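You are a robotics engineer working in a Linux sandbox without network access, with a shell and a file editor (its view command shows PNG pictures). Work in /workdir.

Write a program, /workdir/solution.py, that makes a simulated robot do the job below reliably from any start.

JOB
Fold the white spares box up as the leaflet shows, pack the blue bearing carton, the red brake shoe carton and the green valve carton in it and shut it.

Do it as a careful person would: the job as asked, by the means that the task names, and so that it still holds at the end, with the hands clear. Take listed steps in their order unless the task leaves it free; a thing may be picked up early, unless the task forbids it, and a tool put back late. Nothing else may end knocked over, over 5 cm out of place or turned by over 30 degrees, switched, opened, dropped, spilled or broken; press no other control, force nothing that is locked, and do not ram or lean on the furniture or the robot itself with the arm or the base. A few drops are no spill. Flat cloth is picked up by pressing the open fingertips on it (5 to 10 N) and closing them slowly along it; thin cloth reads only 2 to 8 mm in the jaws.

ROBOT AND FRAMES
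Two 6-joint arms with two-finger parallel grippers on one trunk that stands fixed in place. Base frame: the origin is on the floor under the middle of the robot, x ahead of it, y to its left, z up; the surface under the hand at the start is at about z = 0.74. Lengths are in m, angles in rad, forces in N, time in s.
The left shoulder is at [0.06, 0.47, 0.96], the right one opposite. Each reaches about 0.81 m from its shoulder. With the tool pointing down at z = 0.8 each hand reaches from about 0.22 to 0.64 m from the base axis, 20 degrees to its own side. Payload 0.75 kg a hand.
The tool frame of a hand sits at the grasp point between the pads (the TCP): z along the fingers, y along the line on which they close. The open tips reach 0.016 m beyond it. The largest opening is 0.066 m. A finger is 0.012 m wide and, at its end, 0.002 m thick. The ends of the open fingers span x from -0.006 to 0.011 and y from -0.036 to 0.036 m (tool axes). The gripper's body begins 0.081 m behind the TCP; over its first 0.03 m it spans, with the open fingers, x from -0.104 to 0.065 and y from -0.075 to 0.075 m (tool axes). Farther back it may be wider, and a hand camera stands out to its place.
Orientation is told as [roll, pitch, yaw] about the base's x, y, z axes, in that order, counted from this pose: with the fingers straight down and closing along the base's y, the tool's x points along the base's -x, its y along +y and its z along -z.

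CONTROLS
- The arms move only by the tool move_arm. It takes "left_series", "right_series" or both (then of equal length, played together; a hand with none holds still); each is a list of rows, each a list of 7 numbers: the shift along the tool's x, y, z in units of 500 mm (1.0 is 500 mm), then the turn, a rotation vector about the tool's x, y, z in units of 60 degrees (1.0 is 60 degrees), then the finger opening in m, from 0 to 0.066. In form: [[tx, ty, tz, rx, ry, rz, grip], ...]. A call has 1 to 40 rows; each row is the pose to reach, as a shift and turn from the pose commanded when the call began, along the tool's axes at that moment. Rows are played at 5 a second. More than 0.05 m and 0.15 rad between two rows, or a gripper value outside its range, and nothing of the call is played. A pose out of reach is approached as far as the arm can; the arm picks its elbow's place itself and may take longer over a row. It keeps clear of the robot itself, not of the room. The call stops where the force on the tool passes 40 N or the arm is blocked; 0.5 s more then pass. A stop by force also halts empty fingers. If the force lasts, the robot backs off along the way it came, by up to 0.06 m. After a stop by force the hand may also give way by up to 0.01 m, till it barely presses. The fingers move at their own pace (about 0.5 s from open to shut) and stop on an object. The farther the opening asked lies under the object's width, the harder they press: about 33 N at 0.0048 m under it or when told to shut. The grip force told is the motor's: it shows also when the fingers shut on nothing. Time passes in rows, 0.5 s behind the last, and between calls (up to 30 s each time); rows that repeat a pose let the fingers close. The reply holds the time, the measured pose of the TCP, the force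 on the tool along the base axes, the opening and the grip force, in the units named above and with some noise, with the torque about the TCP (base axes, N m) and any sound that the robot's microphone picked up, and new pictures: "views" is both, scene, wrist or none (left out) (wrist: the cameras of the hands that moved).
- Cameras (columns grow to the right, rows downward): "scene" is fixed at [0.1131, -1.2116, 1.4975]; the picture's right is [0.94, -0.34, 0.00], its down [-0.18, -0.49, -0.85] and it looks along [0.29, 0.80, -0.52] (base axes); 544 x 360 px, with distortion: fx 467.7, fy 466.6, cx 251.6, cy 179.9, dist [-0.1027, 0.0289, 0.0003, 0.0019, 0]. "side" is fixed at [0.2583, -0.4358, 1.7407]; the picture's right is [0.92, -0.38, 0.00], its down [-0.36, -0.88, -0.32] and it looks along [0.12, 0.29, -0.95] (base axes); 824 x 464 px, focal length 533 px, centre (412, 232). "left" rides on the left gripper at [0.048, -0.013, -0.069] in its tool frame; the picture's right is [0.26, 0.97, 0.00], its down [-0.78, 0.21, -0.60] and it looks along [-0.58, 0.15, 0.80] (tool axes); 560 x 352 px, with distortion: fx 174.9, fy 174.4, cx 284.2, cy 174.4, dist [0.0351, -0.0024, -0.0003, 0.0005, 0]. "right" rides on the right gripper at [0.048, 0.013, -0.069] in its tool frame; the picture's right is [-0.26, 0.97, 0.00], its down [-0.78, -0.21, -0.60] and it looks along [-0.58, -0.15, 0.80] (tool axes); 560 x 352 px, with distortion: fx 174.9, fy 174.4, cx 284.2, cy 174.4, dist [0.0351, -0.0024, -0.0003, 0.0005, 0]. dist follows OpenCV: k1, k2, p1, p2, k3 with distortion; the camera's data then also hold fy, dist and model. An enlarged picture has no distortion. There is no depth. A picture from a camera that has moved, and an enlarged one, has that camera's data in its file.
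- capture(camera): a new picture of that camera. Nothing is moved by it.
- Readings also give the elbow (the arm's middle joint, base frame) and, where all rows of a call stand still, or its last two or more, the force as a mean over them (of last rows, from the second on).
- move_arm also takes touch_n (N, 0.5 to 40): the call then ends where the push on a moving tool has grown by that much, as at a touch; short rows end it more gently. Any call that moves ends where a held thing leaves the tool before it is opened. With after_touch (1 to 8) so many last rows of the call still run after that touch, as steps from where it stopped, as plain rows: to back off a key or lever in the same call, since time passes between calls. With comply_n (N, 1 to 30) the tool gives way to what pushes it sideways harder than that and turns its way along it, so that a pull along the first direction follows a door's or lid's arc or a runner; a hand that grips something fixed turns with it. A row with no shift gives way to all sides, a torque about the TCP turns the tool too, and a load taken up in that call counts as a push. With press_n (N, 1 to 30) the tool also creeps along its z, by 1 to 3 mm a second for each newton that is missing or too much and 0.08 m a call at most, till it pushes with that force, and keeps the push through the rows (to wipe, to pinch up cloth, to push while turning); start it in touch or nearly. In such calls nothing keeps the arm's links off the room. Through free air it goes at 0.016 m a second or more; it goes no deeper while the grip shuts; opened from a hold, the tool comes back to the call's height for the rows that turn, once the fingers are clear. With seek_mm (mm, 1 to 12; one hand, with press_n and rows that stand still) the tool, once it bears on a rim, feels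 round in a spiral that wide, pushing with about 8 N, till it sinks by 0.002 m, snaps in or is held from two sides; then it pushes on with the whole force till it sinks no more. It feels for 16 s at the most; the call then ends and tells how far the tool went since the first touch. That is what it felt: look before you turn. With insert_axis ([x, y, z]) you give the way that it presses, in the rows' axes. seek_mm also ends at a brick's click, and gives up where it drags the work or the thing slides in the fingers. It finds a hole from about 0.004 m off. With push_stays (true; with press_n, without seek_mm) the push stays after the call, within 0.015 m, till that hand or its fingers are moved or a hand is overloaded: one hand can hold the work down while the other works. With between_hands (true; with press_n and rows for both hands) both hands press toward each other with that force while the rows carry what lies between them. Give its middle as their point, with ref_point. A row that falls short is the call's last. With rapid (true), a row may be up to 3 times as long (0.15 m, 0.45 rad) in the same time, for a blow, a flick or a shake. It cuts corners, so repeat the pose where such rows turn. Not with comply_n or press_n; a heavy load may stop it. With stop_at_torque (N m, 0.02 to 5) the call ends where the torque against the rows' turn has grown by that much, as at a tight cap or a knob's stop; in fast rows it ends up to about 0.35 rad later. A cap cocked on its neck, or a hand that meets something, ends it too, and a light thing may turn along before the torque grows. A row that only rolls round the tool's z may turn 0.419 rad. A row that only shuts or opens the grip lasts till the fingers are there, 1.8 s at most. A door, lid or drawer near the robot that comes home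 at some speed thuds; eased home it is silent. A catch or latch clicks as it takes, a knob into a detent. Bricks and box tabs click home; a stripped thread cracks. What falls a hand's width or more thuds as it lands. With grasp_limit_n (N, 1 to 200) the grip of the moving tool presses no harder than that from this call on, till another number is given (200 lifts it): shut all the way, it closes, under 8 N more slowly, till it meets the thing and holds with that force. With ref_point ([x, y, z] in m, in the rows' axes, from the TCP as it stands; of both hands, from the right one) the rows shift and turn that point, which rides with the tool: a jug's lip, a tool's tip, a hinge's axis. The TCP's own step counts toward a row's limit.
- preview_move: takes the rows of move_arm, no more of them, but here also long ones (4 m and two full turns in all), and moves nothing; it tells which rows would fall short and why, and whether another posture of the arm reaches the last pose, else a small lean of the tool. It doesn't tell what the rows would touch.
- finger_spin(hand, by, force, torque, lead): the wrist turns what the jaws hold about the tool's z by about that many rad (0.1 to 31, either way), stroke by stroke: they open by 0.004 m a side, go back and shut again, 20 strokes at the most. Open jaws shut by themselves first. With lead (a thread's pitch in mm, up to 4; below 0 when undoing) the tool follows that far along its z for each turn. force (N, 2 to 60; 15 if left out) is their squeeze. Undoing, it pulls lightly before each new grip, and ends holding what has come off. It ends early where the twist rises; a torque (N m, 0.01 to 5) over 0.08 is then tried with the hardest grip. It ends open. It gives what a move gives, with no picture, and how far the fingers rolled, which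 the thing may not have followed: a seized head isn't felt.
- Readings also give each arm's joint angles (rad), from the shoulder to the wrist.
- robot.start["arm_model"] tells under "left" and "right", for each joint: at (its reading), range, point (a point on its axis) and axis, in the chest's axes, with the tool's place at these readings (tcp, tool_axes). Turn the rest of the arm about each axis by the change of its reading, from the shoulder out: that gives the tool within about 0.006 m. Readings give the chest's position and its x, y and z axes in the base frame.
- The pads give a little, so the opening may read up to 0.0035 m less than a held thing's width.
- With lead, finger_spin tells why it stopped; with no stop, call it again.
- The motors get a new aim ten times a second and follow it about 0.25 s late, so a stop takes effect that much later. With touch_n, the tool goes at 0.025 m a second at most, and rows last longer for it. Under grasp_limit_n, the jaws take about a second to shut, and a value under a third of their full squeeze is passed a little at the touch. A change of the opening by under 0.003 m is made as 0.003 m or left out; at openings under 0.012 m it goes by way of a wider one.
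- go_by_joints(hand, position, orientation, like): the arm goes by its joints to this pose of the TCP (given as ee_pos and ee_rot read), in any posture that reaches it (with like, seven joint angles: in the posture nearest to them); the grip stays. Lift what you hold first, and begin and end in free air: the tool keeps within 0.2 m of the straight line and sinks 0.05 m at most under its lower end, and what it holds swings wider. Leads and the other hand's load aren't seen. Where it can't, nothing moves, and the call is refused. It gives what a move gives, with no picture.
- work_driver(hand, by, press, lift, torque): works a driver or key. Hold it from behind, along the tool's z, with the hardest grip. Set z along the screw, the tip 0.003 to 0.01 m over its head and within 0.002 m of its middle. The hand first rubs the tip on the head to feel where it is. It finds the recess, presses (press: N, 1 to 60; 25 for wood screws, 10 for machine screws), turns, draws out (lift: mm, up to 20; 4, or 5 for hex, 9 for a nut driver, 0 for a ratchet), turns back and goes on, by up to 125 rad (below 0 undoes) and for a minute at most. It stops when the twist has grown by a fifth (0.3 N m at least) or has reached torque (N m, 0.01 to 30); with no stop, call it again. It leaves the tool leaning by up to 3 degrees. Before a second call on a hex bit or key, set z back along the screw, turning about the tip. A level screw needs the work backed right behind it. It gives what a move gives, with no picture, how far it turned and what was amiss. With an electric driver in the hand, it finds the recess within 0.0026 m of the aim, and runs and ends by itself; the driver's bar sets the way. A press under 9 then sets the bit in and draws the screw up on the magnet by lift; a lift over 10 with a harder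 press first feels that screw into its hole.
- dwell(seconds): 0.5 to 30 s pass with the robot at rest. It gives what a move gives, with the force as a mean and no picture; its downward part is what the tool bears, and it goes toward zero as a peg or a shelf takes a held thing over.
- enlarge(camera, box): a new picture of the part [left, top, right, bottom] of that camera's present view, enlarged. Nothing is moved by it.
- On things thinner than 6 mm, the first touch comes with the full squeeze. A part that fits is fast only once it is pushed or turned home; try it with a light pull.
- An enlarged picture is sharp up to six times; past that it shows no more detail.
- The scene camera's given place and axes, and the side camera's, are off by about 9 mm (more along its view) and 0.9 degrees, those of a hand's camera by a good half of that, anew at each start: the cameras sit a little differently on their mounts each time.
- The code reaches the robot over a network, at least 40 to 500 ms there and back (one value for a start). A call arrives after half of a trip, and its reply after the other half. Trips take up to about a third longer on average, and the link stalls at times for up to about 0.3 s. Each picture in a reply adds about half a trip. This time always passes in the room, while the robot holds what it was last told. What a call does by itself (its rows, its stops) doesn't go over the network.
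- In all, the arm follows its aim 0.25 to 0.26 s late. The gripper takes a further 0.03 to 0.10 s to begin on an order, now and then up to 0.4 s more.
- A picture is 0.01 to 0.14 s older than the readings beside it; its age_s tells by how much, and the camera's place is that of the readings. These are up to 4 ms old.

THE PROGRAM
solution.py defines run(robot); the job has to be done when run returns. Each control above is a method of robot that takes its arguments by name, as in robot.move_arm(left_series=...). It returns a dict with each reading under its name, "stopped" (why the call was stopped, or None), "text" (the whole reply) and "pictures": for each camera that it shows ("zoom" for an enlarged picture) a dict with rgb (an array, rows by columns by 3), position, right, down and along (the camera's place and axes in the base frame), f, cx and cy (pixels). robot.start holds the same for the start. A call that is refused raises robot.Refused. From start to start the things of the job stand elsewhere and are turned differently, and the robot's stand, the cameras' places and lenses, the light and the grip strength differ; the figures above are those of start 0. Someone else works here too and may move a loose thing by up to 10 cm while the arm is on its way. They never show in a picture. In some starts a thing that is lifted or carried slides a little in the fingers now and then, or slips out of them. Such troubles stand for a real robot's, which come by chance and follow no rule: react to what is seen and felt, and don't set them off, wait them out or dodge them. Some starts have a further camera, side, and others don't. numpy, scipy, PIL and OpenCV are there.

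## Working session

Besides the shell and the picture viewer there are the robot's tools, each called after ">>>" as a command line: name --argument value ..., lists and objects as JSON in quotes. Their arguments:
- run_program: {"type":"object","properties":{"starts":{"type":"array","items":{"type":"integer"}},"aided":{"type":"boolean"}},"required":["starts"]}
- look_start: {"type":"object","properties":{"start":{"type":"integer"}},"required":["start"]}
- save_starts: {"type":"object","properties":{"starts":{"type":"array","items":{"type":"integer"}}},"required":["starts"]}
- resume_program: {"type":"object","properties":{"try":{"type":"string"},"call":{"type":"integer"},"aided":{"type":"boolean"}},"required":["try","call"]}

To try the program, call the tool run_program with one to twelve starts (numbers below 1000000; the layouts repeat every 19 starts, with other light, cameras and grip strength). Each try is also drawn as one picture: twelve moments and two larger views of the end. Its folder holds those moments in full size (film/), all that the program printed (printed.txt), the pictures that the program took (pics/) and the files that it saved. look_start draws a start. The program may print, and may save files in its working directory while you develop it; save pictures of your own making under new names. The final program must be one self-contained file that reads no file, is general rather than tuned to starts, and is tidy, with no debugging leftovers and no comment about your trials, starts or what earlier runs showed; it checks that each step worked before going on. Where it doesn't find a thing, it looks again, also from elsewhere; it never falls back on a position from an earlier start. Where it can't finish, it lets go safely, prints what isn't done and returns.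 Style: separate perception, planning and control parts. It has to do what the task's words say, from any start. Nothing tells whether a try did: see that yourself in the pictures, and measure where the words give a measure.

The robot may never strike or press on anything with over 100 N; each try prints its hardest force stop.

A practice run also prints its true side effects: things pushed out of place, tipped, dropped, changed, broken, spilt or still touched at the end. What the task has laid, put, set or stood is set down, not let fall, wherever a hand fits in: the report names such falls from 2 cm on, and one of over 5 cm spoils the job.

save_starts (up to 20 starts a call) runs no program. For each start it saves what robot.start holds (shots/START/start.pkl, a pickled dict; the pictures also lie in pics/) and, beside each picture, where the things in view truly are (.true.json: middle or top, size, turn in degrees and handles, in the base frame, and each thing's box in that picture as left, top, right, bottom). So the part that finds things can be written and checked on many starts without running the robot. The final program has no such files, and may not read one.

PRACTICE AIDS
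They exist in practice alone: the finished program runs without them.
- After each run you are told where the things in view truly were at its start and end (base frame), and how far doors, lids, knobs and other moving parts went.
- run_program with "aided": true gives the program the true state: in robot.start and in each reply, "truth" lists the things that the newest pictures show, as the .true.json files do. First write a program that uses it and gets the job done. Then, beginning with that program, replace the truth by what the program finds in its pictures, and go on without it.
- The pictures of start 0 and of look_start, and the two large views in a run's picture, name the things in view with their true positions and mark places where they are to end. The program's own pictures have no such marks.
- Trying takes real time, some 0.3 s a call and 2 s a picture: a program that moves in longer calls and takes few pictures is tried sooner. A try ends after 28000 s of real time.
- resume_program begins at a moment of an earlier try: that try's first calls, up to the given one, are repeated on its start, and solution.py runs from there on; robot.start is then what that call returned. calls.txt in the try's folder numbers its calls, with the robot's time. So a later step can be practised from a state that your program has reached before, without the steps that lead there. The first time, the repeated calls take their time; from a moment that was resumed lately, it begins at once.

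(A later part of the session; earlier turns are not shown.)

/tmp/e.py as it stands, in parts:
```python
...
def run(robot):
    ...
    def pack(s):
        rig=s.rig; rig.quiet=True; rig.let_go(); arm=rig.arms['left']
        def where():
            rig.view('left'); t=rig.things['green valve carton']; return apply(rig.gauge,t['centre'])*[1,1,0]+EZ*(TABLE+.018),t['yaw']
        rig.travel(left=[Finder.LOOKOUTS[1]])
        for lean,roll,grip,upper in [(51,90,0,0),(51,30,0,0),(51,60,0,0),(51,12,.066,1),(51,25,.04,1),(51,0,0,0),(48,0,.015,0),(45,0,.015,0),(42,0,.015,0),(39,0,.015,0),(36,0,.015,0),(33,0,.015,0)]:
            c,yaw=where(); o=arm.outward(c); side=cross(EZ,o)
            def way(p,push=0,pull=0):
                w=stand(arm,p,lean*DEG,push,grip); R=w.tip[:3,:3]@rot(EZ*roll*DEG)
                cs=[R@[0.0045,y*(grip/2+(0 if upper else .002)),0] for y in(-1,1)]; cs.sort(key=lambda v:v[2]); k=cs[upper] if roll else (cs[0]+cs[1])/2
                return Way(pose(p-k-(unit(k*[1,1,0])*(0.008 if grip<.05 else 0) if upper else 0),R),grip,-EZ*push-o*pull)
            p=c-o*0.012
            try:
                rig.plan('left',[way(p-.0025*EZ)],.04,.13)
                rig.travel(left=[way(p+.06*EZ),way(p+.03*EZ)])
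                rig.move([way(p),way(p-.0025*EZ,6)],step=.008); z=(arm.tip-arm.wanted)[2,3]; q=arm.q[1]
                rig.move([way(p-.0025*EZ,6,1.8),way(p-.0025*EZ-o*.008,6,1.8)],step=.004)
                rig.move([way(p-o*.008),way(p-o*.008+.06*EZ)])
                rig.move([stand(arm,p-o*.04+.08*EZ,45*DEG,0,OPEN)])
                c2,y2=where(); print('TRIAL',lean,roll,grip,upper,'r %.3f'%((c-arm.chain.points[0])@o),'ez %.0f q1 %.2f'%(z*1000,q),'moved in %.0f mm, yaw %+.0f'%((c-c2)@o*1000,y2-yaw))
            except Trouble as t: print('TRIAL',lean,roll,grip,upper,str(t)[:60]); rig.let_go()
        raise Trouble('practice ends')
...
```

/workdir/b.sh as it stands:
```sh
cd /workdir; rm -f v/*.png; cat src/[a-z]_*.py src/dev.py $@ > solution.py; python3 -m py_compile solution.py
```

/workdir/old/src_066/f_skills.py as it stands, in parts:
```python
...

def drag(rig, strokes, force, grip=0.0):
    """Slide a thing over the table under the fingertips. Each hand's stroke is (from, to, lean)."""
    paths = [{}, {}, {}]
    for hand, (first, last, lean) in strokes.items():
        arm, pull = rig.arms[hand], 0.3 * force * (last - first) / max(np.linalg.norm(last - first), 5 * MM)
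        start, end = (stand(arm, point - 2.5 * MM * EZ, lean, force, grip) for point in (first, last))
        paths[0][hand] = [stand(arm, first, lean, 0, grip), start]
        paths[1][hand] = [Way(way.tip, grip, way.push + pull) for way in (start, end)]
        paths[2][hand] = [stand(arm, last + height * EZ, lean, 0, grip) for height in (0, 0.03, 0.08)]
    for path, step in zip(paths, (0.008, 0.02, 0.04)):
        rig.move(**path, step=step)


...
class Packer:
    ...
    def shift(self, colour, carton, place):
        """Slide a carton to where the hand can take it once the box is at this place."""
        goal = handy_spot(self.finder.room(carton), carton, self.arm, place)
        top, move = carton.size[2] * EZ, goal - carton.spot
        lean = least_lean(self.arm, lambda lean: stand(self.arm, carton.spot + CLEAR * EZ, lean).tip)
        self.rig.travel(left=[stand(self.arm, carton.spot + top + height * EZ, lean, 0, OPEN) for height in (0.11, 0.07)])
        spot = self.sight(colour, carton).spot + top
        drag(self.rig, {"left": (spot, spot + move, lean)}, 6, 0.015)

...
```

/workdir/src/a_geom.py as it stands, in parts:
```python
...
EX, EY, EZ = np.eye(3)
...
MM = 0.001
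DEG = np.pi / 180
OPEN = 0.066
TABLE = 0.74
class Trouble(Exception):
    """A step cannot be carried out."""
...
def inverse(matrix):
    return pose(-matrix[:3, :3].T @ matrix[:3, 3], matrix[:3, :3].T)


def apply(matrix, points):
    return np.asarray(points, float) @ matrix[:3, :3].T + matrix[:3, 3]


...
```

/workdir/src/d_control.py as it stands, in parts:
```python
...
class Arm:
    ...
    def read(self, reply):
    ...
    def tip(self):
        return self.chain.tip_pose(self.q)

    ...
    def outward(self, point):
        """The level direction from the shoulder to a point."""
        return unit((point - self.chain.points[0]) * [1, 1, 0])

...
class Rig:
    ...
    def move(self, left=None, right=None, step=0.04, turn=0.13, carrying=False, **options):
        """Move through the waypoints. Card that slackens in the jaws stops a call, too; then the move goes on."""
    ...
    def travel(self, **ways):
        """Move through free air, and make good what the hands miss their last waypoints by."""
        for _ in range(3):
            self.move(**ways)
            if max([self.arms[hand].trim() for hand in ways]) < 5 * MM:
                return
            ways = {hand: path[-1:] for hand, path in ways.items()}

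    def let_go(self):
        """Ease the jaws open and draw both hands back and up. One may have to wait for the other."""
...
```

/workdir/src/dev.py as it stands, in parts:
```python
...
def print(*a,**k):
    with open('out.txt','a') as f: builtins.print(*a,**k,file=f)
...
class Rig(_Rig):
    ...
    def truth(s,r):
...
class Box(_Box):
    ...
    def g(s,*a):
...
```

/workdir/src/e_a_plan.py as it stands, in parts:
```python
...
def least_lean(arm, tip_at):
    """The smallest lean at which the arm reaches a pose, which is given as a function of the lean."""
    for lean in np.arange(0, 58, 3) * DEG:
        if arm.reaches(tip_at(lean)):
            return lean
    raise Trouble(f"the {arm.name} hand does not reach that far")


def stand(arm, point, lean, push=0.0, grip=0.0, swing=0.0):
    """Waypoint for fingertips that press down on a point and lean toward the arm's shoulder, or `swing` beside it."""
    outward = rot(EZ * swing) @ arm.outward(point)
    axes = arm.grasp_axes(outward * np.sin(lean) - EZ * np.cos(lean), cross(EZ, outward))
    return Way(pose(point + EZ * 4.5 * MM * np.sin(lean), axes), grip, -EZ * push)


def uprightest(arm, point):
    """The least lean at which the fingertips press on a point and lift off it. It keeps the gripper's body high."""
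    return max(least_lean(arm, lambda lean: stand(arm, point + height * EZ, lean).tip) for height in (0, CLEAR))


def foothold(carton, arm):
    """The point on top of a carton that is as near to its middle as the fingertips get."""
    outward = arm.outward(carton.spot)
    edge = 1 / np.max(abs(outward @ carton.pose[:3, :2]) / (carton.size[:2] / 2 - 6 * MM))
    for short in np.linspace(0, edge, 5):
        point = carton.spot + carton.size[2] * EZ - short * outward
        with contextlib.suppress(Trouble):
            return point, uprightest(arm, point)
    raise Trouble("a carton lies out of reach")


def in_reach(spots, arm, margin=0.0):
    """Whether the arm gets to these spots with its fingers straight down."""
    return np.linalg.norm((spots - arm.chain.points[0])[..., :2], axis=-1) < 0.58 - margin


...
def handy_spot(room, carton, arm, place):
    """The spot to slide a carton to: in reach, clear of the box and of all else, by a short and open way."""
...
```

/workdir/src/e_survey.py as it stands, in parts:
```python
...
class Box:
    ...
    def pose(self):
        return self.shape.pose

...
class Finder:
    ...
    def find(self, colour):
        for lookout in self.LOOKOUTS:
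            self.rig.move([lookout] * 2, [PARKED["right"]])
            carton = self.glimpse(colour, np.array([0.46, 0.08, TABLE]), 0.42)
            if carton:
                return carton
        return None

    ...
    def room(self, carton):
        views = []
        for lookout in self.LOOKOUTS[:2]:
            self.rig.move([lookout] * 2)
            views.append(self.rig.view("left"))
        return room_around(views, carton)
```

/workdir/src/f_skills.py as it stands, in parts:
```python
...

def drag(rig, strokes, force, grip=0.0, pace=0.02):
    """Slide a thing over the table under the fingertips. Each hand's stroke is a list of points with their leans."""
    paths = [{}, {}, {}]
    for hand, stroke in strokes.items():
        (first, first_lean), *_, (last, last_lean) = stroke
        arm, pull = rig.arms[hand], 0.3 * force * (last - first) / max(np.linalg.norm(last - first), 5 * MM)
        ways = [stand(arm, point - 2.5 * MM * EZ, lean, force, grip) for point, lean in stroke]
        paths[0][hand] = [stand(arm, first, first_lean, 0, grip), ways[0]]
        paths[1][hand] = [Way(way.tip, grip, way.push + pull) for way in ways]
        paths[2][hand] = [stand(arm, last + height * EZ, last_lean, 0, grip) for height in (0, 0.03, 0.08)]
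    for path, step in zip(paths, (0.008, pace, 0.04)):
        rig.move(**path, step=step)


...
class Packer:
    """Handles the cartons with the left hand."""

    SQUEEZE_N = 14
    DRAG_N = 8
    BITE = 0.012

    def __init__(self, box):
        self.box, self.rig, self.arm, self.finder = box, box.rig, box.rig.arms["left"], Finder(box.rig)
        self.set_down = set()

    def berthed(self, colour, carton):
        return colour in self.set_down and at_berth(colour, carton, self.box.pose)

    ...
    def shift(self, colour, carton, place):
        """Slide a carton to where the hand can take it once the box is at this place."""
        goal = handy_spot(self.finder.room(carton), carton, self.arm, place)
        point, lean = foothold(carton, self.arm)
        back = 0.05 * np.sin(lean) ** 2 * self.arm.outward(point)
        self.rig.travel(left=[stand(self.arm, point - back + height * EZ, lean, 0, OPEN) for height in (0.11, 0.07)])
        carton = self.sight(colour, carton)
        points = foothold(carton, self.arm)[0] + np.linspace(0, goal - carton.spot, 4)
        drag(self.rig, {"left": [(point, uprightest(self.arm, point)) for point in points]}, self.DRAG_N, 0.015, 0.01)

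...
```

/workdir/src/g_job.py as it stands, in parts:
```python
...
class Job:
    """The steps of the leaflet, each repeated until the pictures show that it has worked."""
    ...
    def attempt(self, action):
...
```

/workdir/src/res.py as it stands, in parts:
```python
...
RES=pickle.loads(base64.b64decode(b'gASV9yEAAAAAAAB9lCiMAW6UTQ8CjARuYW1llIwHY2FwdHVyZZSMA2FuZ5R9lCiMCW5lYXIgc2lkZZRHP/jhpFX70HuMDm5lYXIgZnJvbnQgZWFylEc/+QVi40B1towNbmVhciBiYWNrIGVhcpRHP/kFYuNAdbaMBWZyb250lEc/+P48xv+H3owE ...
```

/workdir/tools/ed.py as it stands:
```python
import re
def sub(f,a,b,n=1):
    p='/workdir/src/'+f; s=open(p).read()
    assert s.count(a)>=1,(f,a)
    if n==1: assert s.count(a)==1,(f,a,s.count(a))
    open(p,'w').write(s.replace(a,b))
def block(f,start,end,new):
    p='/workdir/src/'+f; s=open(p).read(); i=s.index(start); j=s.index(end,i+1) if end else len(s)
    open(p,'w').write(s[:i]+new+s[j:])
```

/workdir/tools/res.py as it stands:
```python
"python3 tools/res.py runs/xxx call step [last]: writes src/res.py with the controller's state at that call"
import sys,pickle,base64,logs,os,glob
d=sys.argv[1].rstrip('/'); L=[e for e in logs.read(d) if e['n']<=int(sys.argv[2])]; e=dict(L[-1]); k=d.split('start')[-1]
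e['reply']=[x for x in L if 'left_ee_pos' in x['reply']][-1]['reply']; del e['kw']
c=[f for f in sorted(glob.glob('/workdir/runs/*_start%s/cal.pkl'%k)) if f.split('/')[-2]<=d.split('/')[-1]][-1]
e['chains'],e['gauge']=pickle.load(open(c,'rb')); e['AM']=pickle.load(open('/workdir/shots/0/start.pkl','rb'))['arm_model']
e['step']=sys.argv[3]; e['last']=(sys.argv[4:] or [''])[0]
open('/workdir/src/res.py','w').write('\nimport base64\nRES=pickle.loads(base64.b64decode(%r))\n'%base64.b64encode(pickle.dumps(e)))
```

```bash
cd /workdir && python3 - <<'E'
s=open('/tmp/e.py').read()
s=s.replace("'green valve carton'","'red brake shoe carton'").replace("p=c-o*0.012","p=c")
s=s.replace("        for lean,roll,grip,upper in [","""        def out():
            c,_=where(); g=np.array([.63,.09,TABLE+.018]); l=uprightest(arm,c)
            if np.linalg.norm(c-g)>.012:
                rig.travel(left=[stand(arm,c+.07*EZ,l)]); drag(rig,{'left':[(c,l),(g,27*DEG)]},6,.015); rig.move([stand(arm,g+.08*EZ,27*DEG,0,OPEN)])
        for lean,roll,grip,upper in [""").replace("            c,yaw=where();","            out(); c,yaw=where();")
open('/tmp/e.py','w').write(s)
E
sh b.sh src/res.py /tmp/e.py
```

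```text
(no output)
```

>>> resume_program --try "068_start318" --call 584 --aided true

```text
start 318: the program ran to its end; ended at 1552 s after 118 calls; force stops 0; side effects: none; picture: runs/074_start318/film.png
truly, at the start (base frame, m): white spares box middle [0.412, -0.08, 0.741], turned -178.0 degrees; blue bearing carton middle [0.394, 0.205, 0.749], turned -106.0 degrees; white spares box inside top [0.412, -0.081, 0.743], turned -178.0 degrees; red brake shoe carton middle [0.492, 0.198, 0.749], turned 65.0 degrees; green valve carton middle [0.638, 0.104, 0.749], turned 80.0 degrees; grey hip guide middle [0.48, 0.272, 0.781], turned -90.0 degrees; grey hip guide middle [0.335, 0.272, 0.781], turned -90.0 degrees; white spares box right side middle [0.284, -0.083, 0.741], turned to 0.0 degrees (shut 90.0, open 0.0); yellow foam cell middle [0.393, 0.345, 0.762], turned -88.0 degrees; green foam cell middle [0.476, 0.345, 0.768], turned -87.0 degrees; green foam cell middle [0.31, 0.345, 0.768], turned -88.0 degrees; white spares box right front ear middle [0.281, 0.024, 0.741], turned to -0.0 degrees (shut 90.0, open 0.0); orange knee pommel middle [0.587, 0.255, 0.782], turned -90.0 degrees; white spares box right back ear middle [0.287, -0.191, 0.741], turned to 0.0 degrees (shut 90.0, open 0.0); white spares box front wall middle [0.409, 0.029, 0.741], turned to -0.0 degrees (shut 90.0, open 0.0); white spares box back wall middle [0.415, -0.188, 0.741], turned to -0.0 degrees (shut 90.0, open 0.0)
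truly, at the end (base frame, m): white spares box middle [0.377, -0.086, 0.741], turned -169.0 degrees; blue bearing carton middle [0.394, 0.205, 0.749], turned -106.0 degrees; white spares box inside top [0.377, -0.087, 0.743], turned -169.0 degrees; red brake shoe carton middle [0.624, 0.093, 0.749], turned 64.0 degrees; green valve carton middle [0.705, 0.079, 0.749], turned 80.0 degrees; white spares box lid flap middle [0.423, -0.313, 0.886], turned to 86.2 degrees (shut 90.0, open 0.0); orange knee pommel middle [0.587, 0.255, 0.782], turned -90.0 degrees; grey hip guide middle [0.48, 0.272, 0.781], turned -90.0 degrees; white spares box right lid wing middle [0.315, -0.276, 0.839], turned to 86.6 degrees (shut 90.0, open 0.0); green foam cell middle [0.559, 0.345, 0.768], turned -87.0 degrees; white spares box lid middle [0.413, -0.266, 0.821], turned to -0.1 degrees (shut 90.0, open 0.0); green foam cell middle [0.476, 0.345, 0.768], turned -87.0 degrees; grey hip guide middle [0.335, 0.272, 0.781], turned -90.0 degrees; white spares box wall top middle [0.361, -0.009, 0.795], turned to 84.2 degrees (shut 90.0, open 0.0); white spares box left side middle [0.477, -0.065, 0.768], turned to 88.9 degrees (shut 90.0, open 0.0); white spares box front wall middle [0.361, -0.005, 0.768], turned to 89.5 degrees (shut 90.0, open 0.0)
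truly, parts that move: white spares box right side turns from 90 (shut) to 0 (open) degrees: 0 at the start, 0 to 0 on the way, 0 at the end; white spares box right front ear turns from 90 (shut) to 0 (open) degrees: -0 at the start, -0 to -0 on the way, -0 at the end; white spares box right back ear turns from 90 (shut) to 0 (open) degrees: 0 at the start, 0 to 0 on the way, 0 at the end; white spares box front wall turns from 90 (shut) to 0 (open) degrees: -0 at the start, -0 to 89.5 on the way, 89.5 at the end; white spares box back wall turns from 90 (shut) to 0 (open) degrees: -0 at the start, -0 to -0 on the way, -0 at the end; white spares box lid flap turns from 90 (shut) to 0 (open) degrees: 86.2 at the start, 86.2 to 86.2 on the way, 86.2 at the end; white spares box left side turns from 90 (shut) to 0 (open) degrees: 88.9 at the start, 88.9 to 88.9 on the way, 88.9 at the end; white spares box right lid wing turns from 90 (shut) to 0 (open) degrees: 86.6 at the start, 86.6 to 86.6 on the way, 86.6 at the end
```

```bash
cd /workdir && grep -E "TRIAL|Stopped" runs/074_start318/out.txt
```

```text
TRIAL 51 90 0 0 r 0.688 ez -1 q1 0.98 moved in 0 mm, yaw +0
TRIAL 51 30 0 0 r 0.688 ez 1 q1 0.97 moved in 0 mm, yaw +0
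TRIAL 51 60 0 0 r 0.688 ez -1 q1 0.98 moved in 0 mm, yaw +0
TRIAL 51 12 0.066 1 r 0.688 ez -0 q1 0.98 moved in 0 mm, yaw +0
TRIAL 51 25 0.04 1 r 0.688 ez 0 q1 0.98 moved in 0 mm, yaw +0
TRIAL 51 0 0 0 r 0.688 ez 1 q1 0.98 moved in 0 mm, yaw +0
TRIAL 48 0 0.015 0 r 0.688 ez 1 q1 0.98 moved in 0 mm, yaw +0
TRIAL 45 0 0.015 0 r 0.688 ez 1 q1 0.99 moved in 9 mm, yaw +0
TRIAL 42 0 0.015 0 r 0.679 ez 0 q1 0.98 moved in 9 mm, yaw +0
TRIAL 39 0 0.015 0 r 0.686 ez 0 q1 1.02 moved in 10 mm, yaw +0
TRIAL 36 0 0.015 0 r 0.676 ez 0 q1 1.01 moved in 10 mm, yaw +0
TRIAL 33 0 0.015 0 r 0.689 ez -0 q1 1.09 moved in 8 mm, yaw +0
Stopped, as practice ends. Not done: packing the cartons, shutting the box.
```

```bash
cd /workdir && cat > /tmp/e1.py <<'E'
exec(open('/workdir/tools/ed.py').read())
sub('e_a_plan.py','np.arange(0, 58, 3)','np.arange(0, 46, 3)')
block('e_a_plan.py','def foothold','def in_reach','''def foothold(carton, arm):
    """The point on top of a carton that is as near to its middle as the fingertips get."""
    inward, half = -arm.outward(carton.spot) @ carton.pose[:3, :2], carton.size[:2] / 2 - 7 * MM
    for short in np.arange(0, 41, 4) * MM:
        point = apply(carton.pose, [*np.clip(short * inward, -half, half), carton.size[2]])
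        with contextlib.suppress(Trouble):
            return point, uprightest(arm, point)
    raise Trouble("a carton lies out of reach")


''')
sub('e_a_plan.py','as near to its middle as the fingertips get."""','as near to its middle as the fingertips get, and their lean there."""')
sub('f_skills.py','force, grip=0.0, pace=0.02)','force, grip=0.0)')
sub('f_skills.py','(0.008, pace, 0.04)','(0.008, 0.02, 0.04)')
sub('f_skills.py','    DRAG_N = 8\n','')
sub('f_skills.py','self.DRAG_N, 0.015, 0.01)','6, 0.015)')
sub('f_skills.py','''        goal = handy_spot(self.finder.room(carton), carton, self.arm, place)
        point, lean = foothold(carton, self.arm)
''','''        point, lean = foothold(carton, self.arm)
        goal = handy_spot(self.finder.room(carton), carton, self.arm, place)
''')
E
python3 /tmp/e1.py; grep -n -A11 "def shift" src/f_skills.py; cat > /tmp/e.py <<'E'

_run=run
def run(robot):
    RES['arms']={h:dict(white=a['white']) for h,a in RES['arms'].items()}
    def pack(s):
        rig=s.rig; rig.let_go(); arm=rig.arms['left']; p=Packer(s.box)
        c=p.finder.find('red').spot+.018*EZ; g=np.array([.728,.15,TABLE+.018]); c=c-.012*arm.outward(g); g=g-.012*arm.outward(g)
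        m=np.array([.58,.13,g[2]])
        rig.travel(left=[stand(arm,c+.07*EZ,0)]); drag(rig,{'left':[(x,uprightest(arm,x)) for x in (c,m,(m+g)/2,g)]},6,.03)
        print('PLACED')
        for colour in ('red','red','green','green'):
            c=p.finder.find(colour)
            if not in_reach(c.spot,arm): s.attempt(lambda:p.shift(colour,c,s.box.pose))
        raise Trouble('practice ends')
    Job.pack=pack
    _run(robot)
E
sh b.sh src/res.py /tmp/e.py
```

```text
440:    def shift(self, colour, carton, place):
441-        """Slide a carton to where the hand can take it once the box is at this place."""
442-        point, lean = foothold(carton, self.arm)
443-        goal = handy_spot(self.finder.room(carton), carton, self.arm, place)
444-        back = 0.05 * np.sin(lean) ** 2 * self.arm.outward(point)
445-        self.rig.travel(left=[stand(self.arm, point - back + height * EZ, lean, 0, OPEN) for height in (0.11, 0.07)])
446-        carton = self.sight(colour, carton)
447-        points = foothold(carton, self.arm)[0] + np.linspace(0, goal - carton.spot, 4)
448-        drag(self.rig, {"left": [(point, uprightest(self.arm, point)) for point in points]}, 6, 0.015)
449-
450-    def pack(self, colour, carton, fallen=False):
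451-        """Take a carton, which may have fallen into the box or against it, and set it down at its berth."""
```

>>> resume_program --try "068_start318" --call 584 --aided true

```text
start 318: the program ran to its end; ended at 1424 s after 33 calls; force stops 0; side effects: none; picture: runs/075_start318/film.png
truly, at the start (base frame, m): white spares box middle [0.412, -0.08, 0.741], turned -178.0 degrees; blue bearing carton middle [0.394, 0.205, 0.749], turned -106.0 degrees; white spares box inside top [0.412, -0.081, 0.743], turned -178.0 degrees; red brake shoe carton middle [0.492, 0.198, 0.749], turned 65.0 degrees; green valve carton middle [0.638, 0.104, 0.749], turned 80.0 degrees; grey hip guide middle [0.48, 0.272, 0.781], turned -90.0 degrees; grey hip guide middle [0.335, 0.272, 0.781], turned -90.0 degrees; white spares box right side middle [0.284, -0.083, 0.741], turned to 0.0 degrees (shut 90.0, open 0.0); yellow foam cell middle [0.393, 0.345, 0.762], turned -88.0 degrees; green foam cell middle [0.476, 0.345, 0.768], turned -87.0 degrees; green foam cell middle [0.31, 0.345, 0.768], turned -88.0 degrees; white spares box right front ear middle [0.281, 0.024, 0.741], turned to -0.0 degrees (shut 90.0, open 0.0); orange knee pommel middle [0.587, 0.255, 0.782], turned -90.0 degrees; white spares box right back ear middle [0.287, -0.191, 0.741], turned to 0.0 degrees (shut 90.0, open 0.0); white spares box front wall middle [0.409, 0.029, 0.741], turned to -0.0 degrees (shut 90.0, open 0.0); white spares box back wall middle [0.415, -0.188, 0.741], turned to -0.0 degrees (shut 90.0, open 0.0)
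truly, at the end (base frame, m): white spares box middle [0.377, -0.086, 0.741], turned -169.0 degrees; blue bearing carton middle [0.394, 0.205, 0.749], turned -106.0 degrees; white spares box inside top [0.377, -0.087, 0.743], turned -169.0 degrees; red brake shoe carton middle [0.526, 0.183, 0.749], turned 64.0 degrees; green valve carton middle [0.735, 0.072, 0.749], turned 40.0 degrees; white spares box lid flap middle [0.423, -0.313, 0.886], turned to 86.2 degrees (shut 90.0, open 0.0); white spares box right lid wing middle [0.315, -0.276, 0.839], turned to 86.6 degrees (shut 90.0, open 0.0); grey hip guide middle [0.335, 0.272, 0.781], turned -90.0 degrees; white spares box wall top middle [0.361, -0.009, 0.795], turned to 84.2 degrees (shut 90.0, open 0.0); white spares box lid middle [0.413, -0.266, 0.821], turned to -0.1 degrees (shut 90.0, open 0.0); grey hip guide middle [0.48, 0.272, 0.781], turned -90.0 degrees; white spares box front wall middle [0.361, -0.005, 0.768], turned to 89.5 degrees (shut 90.0, open 0.0); white spares box inner wall middle [0.362, -0.012, 0.769], turned to 95.0 degrees (shut 90.0, open 0.0); green foam cell middle [0.31, 0.345, 0.768], turned -88.0 degrees; yellow foam cell middle [0.393, 0.345, 0.762], turned -88.0 degrees; white spares box left lid wing middle [0.508, -0.237, 0.839], turned to 86.1 degrees (shut 90.0, open 0.0)
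truly, parts that move: white spares box right side turns from 90 (shut) to 0 (open) degrees: 0 at the start, 0 to 0 on the way, 0 at the end; white spares box right front ear turns from 90 (shut) to 0 (open) degrees: -0 at the start, -0 to -0 on the way, -0 at the end; white spares box right back ear turns from 90 (shut) to 0 (open) degrees: 0 at the start, 0 to 0 on the way, 0 at the end; white spares box front wall turns from 90 (shut) to 0 (open) degrees: -0 at the start, -0 to 89.5 on the way, 89.5 at the end; white spares box back wall turns from 90 (shut) to 0 (open) degrees: -0 at the start, -0 to -0 on the way, -0 at the end; white spares box lid flap turns from 90 (shut) to 0 (open) degrees: 86.2 at the start, 86.2 to 86.2 on the way, 86.2 at the end; white spares box left side turns from 90 (shut) to 0 (open) degrees: 88.9 at the start, 88.9 to 88.9 on the way, 88.9 at the end; white spares box right lid wing turns from 90 (shut) to 0 (open) degrees: 86.6 at the start, 86.6 to 86.6 on the way, 86.6 at the end
```

```bash
cd /workdir && grep -vE "g6[56]\.[0-9]/0$" runs/075_start318/out.txt | cut -c1-150 | tail -26
```

```text
528 t1367 l(286 135 5) e(-1 1 -2) g26.6/0 box 0.377 -0.086 11.3 flap 86 blue [0.394, 0.205, 0.749] -106.0 red [0.492, 0.198, 0.749] 65.0 green [0.705,
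529 t1369 l(265 154 60) e(-3 2 -9) g38.6/0 top 84
530 t1371 l(241 177 112) e(-2 2 -8) g50.6/0
531 t1374 l(13 242 239) e(-1 -2 -1) g65.6/0 r(-129 -318 272) e(0 1 2) g65.8/0 inner 95
533  CARTON red [0.48  0.199] (array([75., 45., 18.]), array([163., 253.]), 'err', array([-1.9, -0.5]), 0)
534 t1378 l(153 260 91) e(-0 -0 3) g0.0/24
535 t1381 l(151 261 14) e(-2 1 -1) g30.0/0
536 t1386 l(369 160 18) e(-5 -7 -0) g29.8/0 red [0.726, 0.143, 0.749] 70.0 green [0.734, 0.073, 0.749] 41.0
537 t1387 l(374 166 96) e(0 -1 -5) g30.0/0
PLACED
540  CARTON red [0.708 0.145] (array([75., 45., 18.]), array([380., 153.]), 'err', array([-3.8,  0.8]), 0)
547  CARTON red [0.717 0.148] (array([75., 45., 18.]), array([382., 153.]), 'err', array([-1.8,  0.6]), 0)
548 t1406 l(379 157 19) e(3 -0 0) g14.9/0
549 t1410 l(191 235 14) e(-2 -1 -1) g14.9/0 red [0.528, 0.182, 0.749] 64.0
550 t1412 l(193 233 96) e(-0 -3 -2) g14.9/0
553  CARTON red [0.513 0.184] (array([75., 45., 18.]), array([193., 230.]), 'err', array([-1.8, -1.4]), 0)
556  CARTON green [0.72  0.079] (array([55., 40., 18.]), array([374.,  83.]), 'err', array([-3.7,  1.9]), 1)
Starting this step afresh: a carton lies out of reach
559  CARTON green [0.477 0.319] None
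560  CARTON green [0.72  0.079] (array([55., 40., 18.]), array([374.,  83.]), 'err', array([-3.8,  1.4]), 0)
Starting this step afresh: a carton lies out of reach
Stopped, as practice ends. Not done: packing the cartons, shutting the box.
```

```bash
cd /workdir && cat > /tmp/e.py <<'E'

_run=run
def run(robot):
    RES['arms']={h:dict(white=a['white']) for h,a in RES['arms'].items()}
    _p=Job.pack
    def pack(s): s.rig.let_go(); _p(s)
    Job.pack=pack
    _run(robot)
E
sh b.sh src/res.py /tmp/e.py
```

```text
(no output)
```

>>> resume_program --try "068_start318" --call 584 --aided true

```text
start 318: the program ran to its end; ended at 2225 s after 491 calls; force stops 0; side effects: none; picture: runs/076_start318/film.png
truly, at the start (base frame, m): white spares box middle [0.412, -0.08, 0.741], turned -178.0 degrees; blue bearing carton middle [0.394, 0.205, 0.749], turned -106.0 degrees; white spares box inside top [0.412, -0.081, 0.743], turned -178.0 degrees; red brake shoe carton middle [0.492, 0.198, 0.749], turned 65.0 degrees; green valve carton middle [0.638, 0.104, 0.749], turned 80.0 degrees; grey hip guide middle [0.48, 0.272, 0.781], turned -90.0 degrees; grey hip guide middle [0.335, 0.272, 0.781], turned -90.0 degrees; white spares box right side middle [0.284, -0.083, 0.741], turned to 0.0 degrees (shut 90.0, open 0.0); yellow foam cell middle [0.393, 0.345, 0.762], turned -88.0 degrees; green foam cell middle [0.476, 0.345, 0.768], turned -87.0 degrees; green foam cell middle [0.31, 0.345, 0.768], turned -88.0 degrees; white spares box right front ear middle [0.281, 0.024, 0.741], turned to -0.0 degrees (shut 90.0, open 0.0); orange knee pommel middle [0.587, 0.255, 0.782], turned -90.0 degrees; white spares box right back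 ear middle [0.287, -0.191, 0.741], turned to 0.0 degrees (shut 90.0, open 0.0); white spares box front wall middle [0.409, 0.029, 0.741], turned to -0.0 degrees (shut 90.0, open 0.0); white spares box back wall middle [0.415, -0.188, 0.741], turned to -0.0 degrees (shut 90.0, open 0.0)
truly, at the end (base frame, m): white spares box middle [0.377, -0.086, 0.741], turned -169.0 degrees; blue bearing carton middle [0.341, -0.065, 0.752], turned -79.0 degrees; white spares box inside top [0.377, -0.087, 0.743], turned -169.0 degrees; red brake shoe carton middle [0.407, -0.064, 0.752], turned 101.0 degrees; green valve carton middle [0.705, 0.079, 0.749], turned 80.0 degrees; white spares box lid flap middle [0.423, -0.313, 0.886], turned to 86.2 degrees (shut 90.0, open 0.0); white spares box right lid wing middle [0.315, -0.276, 0.839], turned to 86.6 degrees (shut 90.0, open 0.0); white spares box lid middle [0.413, -0.266, 0.821], turned to -0.1 degrees (shut 90.0, open 0.0); white spares box left lid wing middle [0.508, -0.237, 0.839], turned to 86.1 degrees (shut 90.0, open 0.0); white spares box right back ear middle [0.321, -0.177, 0.769], turned to 89.3 degrees (shut 90.0, open 0.0); white spares box back wall middle [0.397, -0.186, 0.758], turned to 37.7 degrees (shut 90.0, open 0.0); white spares box left back ear middle [0.464, -0.148, 0.769], turned to 89.3 degrees (shut 90.0, open 0.0); grey hip guide middle [0.335, 0.272, 0.781], turned -90.0 degrees; white spares box right side middle [0.277, -0.106, 0.768], turned to 88.9 degrees (shut 90.0, open 0.0); green foam cell middle [0.31, 0.345, 0.768], turned -88.0 degrees; white spares box left side middle [0.477, -0.065, 0.768], turned to 88.9 degrees (shut 90.0, open 0.0)
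truly, parts that move: white spares box right side turns from 90 (shut) to 0 (open) degrees: 0 at the start, 0 to 88.9 on the way, 88.9 at the end; white spares box right front ear turns from 90 (shut) to 0 (open) degrees: -0 at the start, -0 to 89.6 on the way, 89.6 at the end; white spares box right back ear turns from 90 (shut) to 0 (open) degrees: 0 at the start, 0 to 89.3 on the way, 89.3 at the end; white spares box front wall turns from 90 (shut) to 0 (open) degrees: -0 at the start, -0 to 89.5 on the way, 89.5 at the end; white spares box back wall turns from 90 (shut) to 0 (open) degrees: -0 at the start, -0 to 37.7 on the way, 37.7 at the end; white spares box lid flap turns from 90 (shut) to 0 (open) degrees: 86.2 at the start, 86.2 to 86.2 on the way, 86.2 at the end; white spares box left side turns from 90 (shut) to 0 (open) degrees: 88.9 at the start, 88.9 to 88.9 on the way, 88.9 at the end; white spares box right lid wing turns from 90 (shut) to 0 (open) degrees: 86.6 at the start, 86.6 to 86.6 on the way, 86.6 at the end
```

```bash
cd /workdir && grep -vE "g6[56]\.[0-9]/0$" runs/076_start318/out.txt | cut -c1-150 | sed -n '5,24p'; tail -1 runs/076_start318/out.txt
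```

```text
531 t1374 l(-7 390 271) e(-0 -1 1) g65.6/0 back 38
532 t1377 r(-18 13 232) e(2 -2 2) g65.8/0 inner 95
534  INSIDE
537  CARTON green [0.69  0.082] (array([55., 40., 18.]), array([347.,  96.]), 'err', array([-2.7,  1.7]), 0)
544  CARTON green [0.696 0.082] (array([55., 40., 18.]), array([349.,  93.]), 'err', array([-0. , -0.3]), 0)
Starting this step afresh: a carton lies out of reach
551  LOOK True 368/387 err(0.6 0.2 0.4) top 88/84
555  INSIDE
558  CARTON green [0.69  0.082] (array([55., 40., 18.]), array([352.,  97.]), 'err', array([-3.2,  1.6]), 0)
565  CARTON green [0.693 0.082] (array([55., 40., 18.]), array([353.,  95.]), 'err', array([-1.2,  0.3]), 0)
Starting this step afresh: a carton lies out of reach
572  LOOK True 371/391 err(1.0 0.6 0.5) top 88/84
576  INSIDE
579  CARTON green [0.69  0.082] (array([55., 40., 18.]), array([352.,  95.]), 'err', array([-2.6,  1. ]), 0)
586  CARTON green [0.693 0.082] (array([55., 40., 18.]), array([353.,  94.]), 'err', array([-1.4,  0. ]), 0)
Starting this step afresh: a carton lies out of reach
587 t1471 l(324 133 97) e(-1 2 -0) g65.6/0 F22
593  LOOK True 366/388 err(1.3 0.7 0.5) top 88/84
597  INSIDE
600  CARTON green [0.69  0.082] (array([55., 40., 18.]), array([351.,  96.]), 'err', array([-3.4,  1.8]), 0)
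Stopped, as a carton does not get into the box. Not done: packing the cartons, shutting the box.
```

```bash
cd /workdir && python3 - <<'E'
import glob,re,numpy as np
n=0
for d in sorted(glob.glob('/workdir/runs/0[3-6]*')):
    try: T=open(d+'/out.txt').read()
    except: continue
    if '== find_box' not in T or '== pack' not in T: continue
    n+=1; P={}
    for l in T.split('\n'):
        for m in re.finditer(r'(red|green|blue) \[([-\d.]+), ([-\d.]+), ([-\d.]+)\] ([-\d.]+)',l):
            p=np.array([float(x) for x in m.groups()[1:]]); c=m[1]
            if c in P and abs(p[2]-.749)<.001 and abs(P[c][2]-.749)<.001 and np.linalg.norm((p-P[c])[:2])>.02 and not re.search(r' g1[45]\.',l):
                print(d[-13:],c,P[c][[0,1,3]],p[[0,1,3]],'d %.3f'%np.linalg.norm((p-P[c])[:2]),l[:42])
            P[c]=p
print(n,'runs')
E
```

```text
ns/051_start5 red [   0.464    0.233 -118.   ] [   0.403    0.247 -126.   ] d 0.063 448 t958 l(189 213 6) e(0 0 -1) g56.2/0 re
s/054_start29 red [  0.39    0.242 164.   ] [  0.398   0.155 146.   ] d 0.087 574 t1218 l(52 178 86) e(18 164 -3) g3.5/0
s/054_start32 red [ 0.319  0.3   16.   ] [ 0.307  0.283 19.   ] d 0.021 596 t1212 l(14 390 36) e(-1 -2 0) g60.7/0 
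s/054_start32 red [ 0.307  0.283 19.   ] [ 0.28   0.244 24.   ] d 0.047 597 t1213 l(14 390 6) e(-1 -2 -0) g60.7/0 
/062_start215 red [  0.422   0.231 -10.   ] [  0.42   0.17 -25.  ] d 0.061 613 t1252 l(91 234 84) e(40 156 0) g5.0/0 
/062_start219 red [  0.357   0.082 -60.   ] [  0.303   0.107 -59.   ] d 0.060 599 t1125 l(15 156 9) e(-2 -1 1) g60.9/0 r
/062_start221 green [ 0.508  0.16  95.   ] [ 0.483  0.197 98.   ] d 0.045 517 t1121 l(171 215 34) e(1 -1 -2) g55.8/0
/062_start221 green [ 0.483  0.197 98.   ] [ 0.459  0.232 97.   ] d 0.042 518 t1122 l(170 216 7) e(1 -1 1) g55.8/0 g
56 runs
```

```bash
cd /workdir && cat > /tmp/e1.py <<'E'
exec(open('/workdir/tools/ed.py').read())
sub('e_a_plan.py','''    inward, half = -arm.outward(carton.spot) @ carton.pose[:3, :2], carton.size[:2] / 2 - 7 * MM
    for short in np.arange(0, 41, 4) * MM:
        point = apply(carton.pose, [*np.clip(short * inward, -half, half), carton.size[2]])
''','''    inward, half = -arm.outward(carton.spot) @ carton.pose[:3, :2], carton.size[:2] / 2
    for margin, short in itertools.product((8 * MM, 4.5 * MM), np.arange(0, 61, 4) * MM):
        point = apply(carton.pose, [*np.clip(short * inward, margin - half, half - margin), carton.size[2]])
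''')
E
python3 /tmp/e1.py; grep -n "== shut" runs/069_start315/out.txt; python3 tools/res.py runs/069_start315 628 shut && cat > /tmp/e.py <<'E'

_run=run
def run(robot):
    RES['arms']={h:dict(white=a['white']) for h,a in RES['arms'].items()}
    def shut(s):
        rig=s.rig; rig.ang={}
        for c in ('scene','left','right'): r=robot.capture(camera=c); rig.truth(r)
        print(rig.bs,{short(k):round(v/DEG,1) for k,v in rig.ang.items()})
        for h,a in rig.arms.items(): print(h,(apply(inverse(rig.gauge@rig.B),a.tip[:3,3])*1000).round(1),a.force,a.opening)
        raise Trouble('practice ends')
    Job.shut=shut
    _run(robot)
E
sh b.sh src/res.py /tmp/e.py
```

```text
370:== shut call 614 wall 1011 cpu 55
```

>>> resume_program --try "068_start315" --call 678 --aided true

```text
start 315: the program ran to its end; ended at 1297 s after 11 calls; force stops 0; side effects: none; picture: runs/077_start315/film.png
truly, at the start (base frame, m): white spares box middle [0.388, -0.193, 0.741], turned -168.0 degrees; blue bearing carton middle [0.476, 0.068, 0.749], turned -160.0 degrees; white spares box inside top [0.389, -0.195, 0.743], turned -168.0 degrees; red brake shoe carton middle [0.321, 0.146, 0.749], turned -36.0 degrees; green valve carton middle [0.495, 0.155, 0.749], turned 14.0 degrees; white spares box back wall middle [0.411, -0.299, 0.741], turned to -0.0 degrees (shut 90.0, open 0.0); grey hip guide middle [0.335, 0.272, 0.781], turned -90.0 degrees; white spares box left back ear middle [0.536, -0.271, 0.741], turned to 0.0 degrees (shut 90.0, open 0.0); white spares box left side middle [0.513, -0.166, 0.741], turned to 0.0 degrees (shut 90.0, open 0.0); white spares box right back ear middle [0.286, -0.326, 0.741], turned to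 0.0 degrees (shut 90.0, open 0.0); white spares box right side middle [0.263, -0.221, 0.741], turned to 0.0 degrees (shut 90.0, open 0.0); white spares box inner wall middle [0.352, -0.03, 0.741], turned to -0.0 degrees (shut 90.0, open 0.0); white spares box lid middle [0.433, -0.4, 0.741], turned to 0.0 degrees (shut 90.0, open 0.0); white spares box front wall middle [0.365, -0.087, 0.741], turned to -0.0 degrees (shut 90.0, open 0.0); grey hip guide middle [0.48, 0.272, 0.781], turned -90.0 degrees; white spares box wall top middle [0.359, -0.058, 0.741], turned to -0.0 degrees (shut 90.0, open 0.0)
truly, at the end (base frame, m): white spares box middle [0.383, -0.087, 0.741], turned -169.0 degrees; blue bearing carton middle [0.345, -0.063, 0.752], turned 102.0 degrees; white spares box inside top [0.383, -0.088, 0.743], turned -169.0 degrees; red brake shoe carton middle [0.412, -0.064, 0.752], turned -79.0 degrees; green valve carton middle [0.367, -0.126, 0.752], turned -79.0 degrees; white spares box lid flap middle [0.398, -0.166, 0.935], turned to 85.4 degrees (shut 90.0, open 0.0); white spares box lid middle [0.403, -0.194, 0.859], turned to 44.0 degrees (shut 90.0, open 0.0); white spares box right lid wing middle [0.303, -0.192, 0.861], turned to 87.3 degrees (shut 90.0, open 0.0); white spares box wall top middle [0.368, -0.01, 0.795], turned to 81.0 degrees (shut 90.0, open 0.0); white spares box right front ear middle [0.297, -0.023, 0.769], turned to 89.6 degrees (shut 90.0, open 0.0); white spares box front wall middle [0.367, -0.006, 0.768], turned to 89.5 degrees (shut 90.0, open 0.0); white spares box inner wall middle [0.369, -0.013, 0.769], turned to 98.1 degrees (shut 90.0, open 0.0); white spares box left lid wing middle [0.496, -0.155, 0.861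], turned to 87.1 degrees (shut 90.0, open 0.0); white spares box back wall middle [0.401, -0.183, 0.762], turned to 50.8 degrees (shut 90.0, open 0.0); white spares box left front ear middle [0.439, 0.004, 0.769], turned to 89.6 degrees (shut 90.0, open 0.0); white spares box right back ear middle [0.326, -0.178, 0.769], turned to 88.9 degrees (shut 90.0, open 0.0)
truly, parts that move: white spares box back wall turns from 90 (shut) to 0 (open) degrees: -0 at the start, -0.5 to 90.5 on the way, 50.8 at the end; white spares box left back ear turns from 90 (shut) to 0 (open) degrees: 0 at the start, -21.1 to 154.1 on the way, 89.3 at the end; white spares box left side turns from 90 (shut) to 0 (open) degrees: 0 at the start, 0 to 145.3 on the way, 88.9 at the end; white spares box right back ear turns from 90 (shut) to 0 (open) degrees: 0 at the start, -16.6 to 153.9 on the way, 88.9 at the end; white spares box right side turns from 90 (shut) to 0 (open) degrees: 0 at the start, 0 to 143.6 on the way, 88.9 at the end; white spares box inner wall turns from 90 (shut) to 0 (open) degrees: -0 at the start, -0 to 137.7 on the way, 98.1 at the end; white spares box lid turns from 90 (shut) to 0 (open) degrees: 0 at the start, -2.1 to 77.1 on the way, 44 at the end; white spares box front wall turns from 90 (shut) to 0 (open) degrees: -0 at the start, -2.3 to 90.8 on the way, 89.5 at the end
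```

```bash
cd /workdir && cat runs/077_start315/out.txt; python3 - <<'E'
from PIL import Image
import glob,os
P=sorted(glob.glob('/workdir/runs/077_start315/pics/*.png'))[-3:]
W=Image.new('RGB',(560*3,360))
for i,f in enumerate(P): W.paste(Image.open(f).convert('RGB'),(560*i,0))
W.save('/workdir/v/a.png')
E
```

```text
box 0.388 -0.086 11.3 {'flap': 85.5, 'back': 85.9, 'top': 82.2, 'lid': 77.1, 'inner': 96.9, 'front': 89.5, 'fbe': 89.3, 'nbe': 89.3, 'ffe': 89.6, 'nfe': 89.6, 'fw': 87.4, 'nw': 87.4}
left [-1.8 60.4 90.9] [-11.2  21.7  29.1] 0.0
right [  0.7 -63.4  41.5] [ -9.6 -14.7  22.4] 0.066
629 t1287 r(7 -68 42) e(0 -0 1) g66.0/4 F27 box 0.388 -0.086 11.3 flap 85 back 86 top 82 lid 77 inner 97 blue [0.35, -0.063, 0.752] 102.0 red [0.417, -0.062, 0.752] -79.0 green [0.373, -0.125, 0.752] -79.0
630 t1289 r(2 -99 83) e(-5 5 -14) g64.9/0 box 0.388 -0.093 11.7 flap 89 lid 74 blue [0.35, -0.071, 0.752] 103.0 red [0.417, -0.07, 0.752] -79.0 green [0.373, -0.133, 0.752] -78.0
631 t1290 r(-27 -109 130) e(-4 6 -13) g64.9/0
632 t1292 l(-7 61 57) e(-3 1 -7) g10.1/0 F22 flap 86 back 61 lid 47
633 t1293 l(-20 106 77) e(-14 6 -32) g22.1/0 box 0.383 -0.087 11.0 back 58 blue [0.345, -0.063, 0.752] 102.0 red [0.412, -0.064, 0.752] -79.0 green [0.367, -0.126, 0.752] -79.0
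634 t1295 l(-41 139 109) e(-11 5 -29) g34.1/0
635 t1296 r(-32 -104 119) e(-4 5 -11) g64.9/0 lid 50
636 t1297 r(-35 -132 165) e(-4 6 -11) g64.9/0 back 51 lid 44
Stopped, as practice ends. Not done: shutting the box.
```

View /workdir/v/a.png

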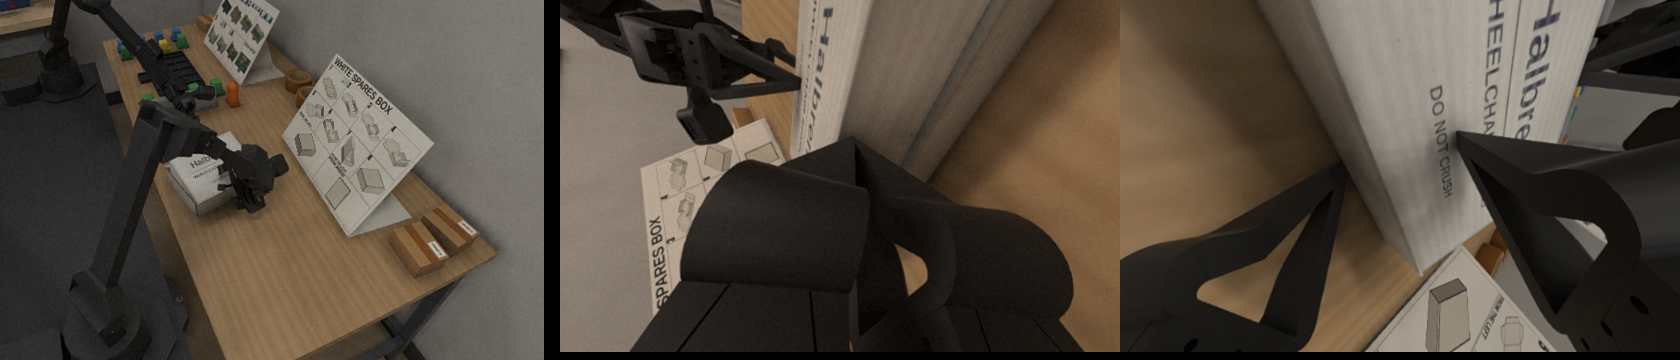

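>>> resume_program --try "068_start315" --call 676 --aided true

```text
start 315: the program ran to its end; ended at 1294 s after 11 calls; force stops 0; side effects: none; picture: runs/078_start315/film.png
truly, at the start (base frame, m): white spares box middle [0.388, -0.193, 0.741], turned -168.0 degrees; blue bearing carton middle [0.476, 0.068, 0.749], turned -160.0 degrees; white spares box inside top [0.389, -0.195, 0.743], turned -168.0 degrees; red brake shoe carton middle [0.321, 0.146, 0.749], turned -36.0 degrees; green valve carton middle [0.495, 0.155, 0.749], turned 14.0 degrees; white spares box back wall middle [0.411, -0.299, 0.741], turned to -0.0 degrees (shut 90.0, open 0.0); grey hip guide middle [0.335, 0.272, 0.781], turned -90.0 degrees; white spares box left back ear middle [0.536, -0.271, 0.741], turned to 0.0 degrees (shut 90.0, open 0.0); white spares box left side middle [0.513, -0.166, 0.741], turned to 0.0 degrees (shut 90.0, open 0.0); white spares box right back ear middle [0.286, -0.326, 0.741], turned to 0.0 degrees (shut 90.0, open 0.0); white spares box right side middle [0.263, -0.221, 0.741], turned to 0.0 degrees (shut 90.0, open 0.0); white spares box inner wall middle [0.352, -0.03, 0.741], turned to -0.0 degrees (shut 90.0, open 0.0); white spares box lid middle [0.433, -0.4, 0.741], turned to 0.0 degrees (shut 90.0, open 0.0); white spares box front wall middle [0.365, -0.087, 0.741], turned to -0.0 degrees (shut 90.0, open 0.0); grey hip guide middle [0.48, 0.272, 0.781], turned -90.0 degrees; white spares box wall top middle [0.359, -0.058, 0.741], turned to -0.0 degrees (shut 90.0, open 0.0)
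truly, at the end (base frame, m): white spares box middle [0.382, -0.083, 0.741], turned -169.0 degrees; blue bearing carton middle [0.345, -0.059, 0.752], turned 101.0 degrees; white spares box inside top [0.383, -0.084, 0.743], turned -169.0 degrees; red brake shoe carton middle [0.412, -0.06, 0.752], turned -79.0 degrees; green valve carton middle [0.367, -0.122, 0.752], turned -79.0 degrees; white spares box lid flap middle [0.402, -0.185, 0.938], turned to 85.0 degrees (shut 90.0, open 0.0); white spares box lid middle [0.405, -0.202, 0.858], turned to 37.4 degrees (shut 90.0, open 0.0); white spares box right lid wing middle [0.305, -0.2, 0.863], turned to 87.3 degrees (shut 90.0, open 0.0); white spares box left lid wing middle [0.498, -0.163, 0.863], turned to 87.1 degrees (shut 90.0, open 0.0); white spares box wall top middle [0.368, -0.006, 0.795], turned to 82.2 degrees (shut 90.0, open 0.0); white spares box back wall middle [0.401, -0.18, 0.762], turned to 49.0 degrees (shut 90.0, open 0.0); white spares box right back ear middle [0.326, -0.174, 0.769], turned to 89.3 degrees (shut 90.0, open 0.0); white spares box front wall middle [0.367, -0.002, 0.768], turned to 89.5 degrees (shut 90.0, open 0.0); white spares box inner wall middle [0.368, -0.009, 0.769], turned to 97.0 degrees (shut 90.0, open 0.0); white spares box right front ear middle [0.296, -0.019, 0.769], turned to 89.6 degrees (shut 90.0, open 0.0); white spares box left front ear middle [0.439, 0.008, 0.769], turned to 89.6 degrees (shut 90.0, open 0.0)
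truly, parts that move: white spares box back wall turns from 90 (shut) to 0 (open) degrees: -0 at the start, -0.5 to 90.5 on the way, 49 at the end; white spares box left back ear turns from 90 (shut) to 0 (open) degrees: 0 at the start, -21.1 to 154.1 on the way, 90.1 at the end; white spares box left side turns from 90 (shut) to 0 (open) degrees: 0 at the start, 0 to 145.3 on the way, 88.9 at the end; white spares box right back ear turns from 90 (shut) to 0 (open) degrees: 0 at the start, -16.6 to 153.9 on the way, 89.3 at the end; white spares box right side turns from 90 (shut) to 0 (open) degrees: 0 at the start, 0 to 143.6 on the way, 88.9 at the end; white spares box inner wall turns from 90 (shut) to 0 (open) degrees: -0 at the start, -0 to 137.7 on the way, 97 at the end; white spares box lid turns from 90 (shut) to 0 (open) degrees: 0 at the start, -2.1 to 70.7 on the way, 37.4 at the end; white spares box front wall turns from 90 (shut) to 0 (open) degrees: -0 at the start, -2.3 to 90.8 on the way, 89.5 at the end
```

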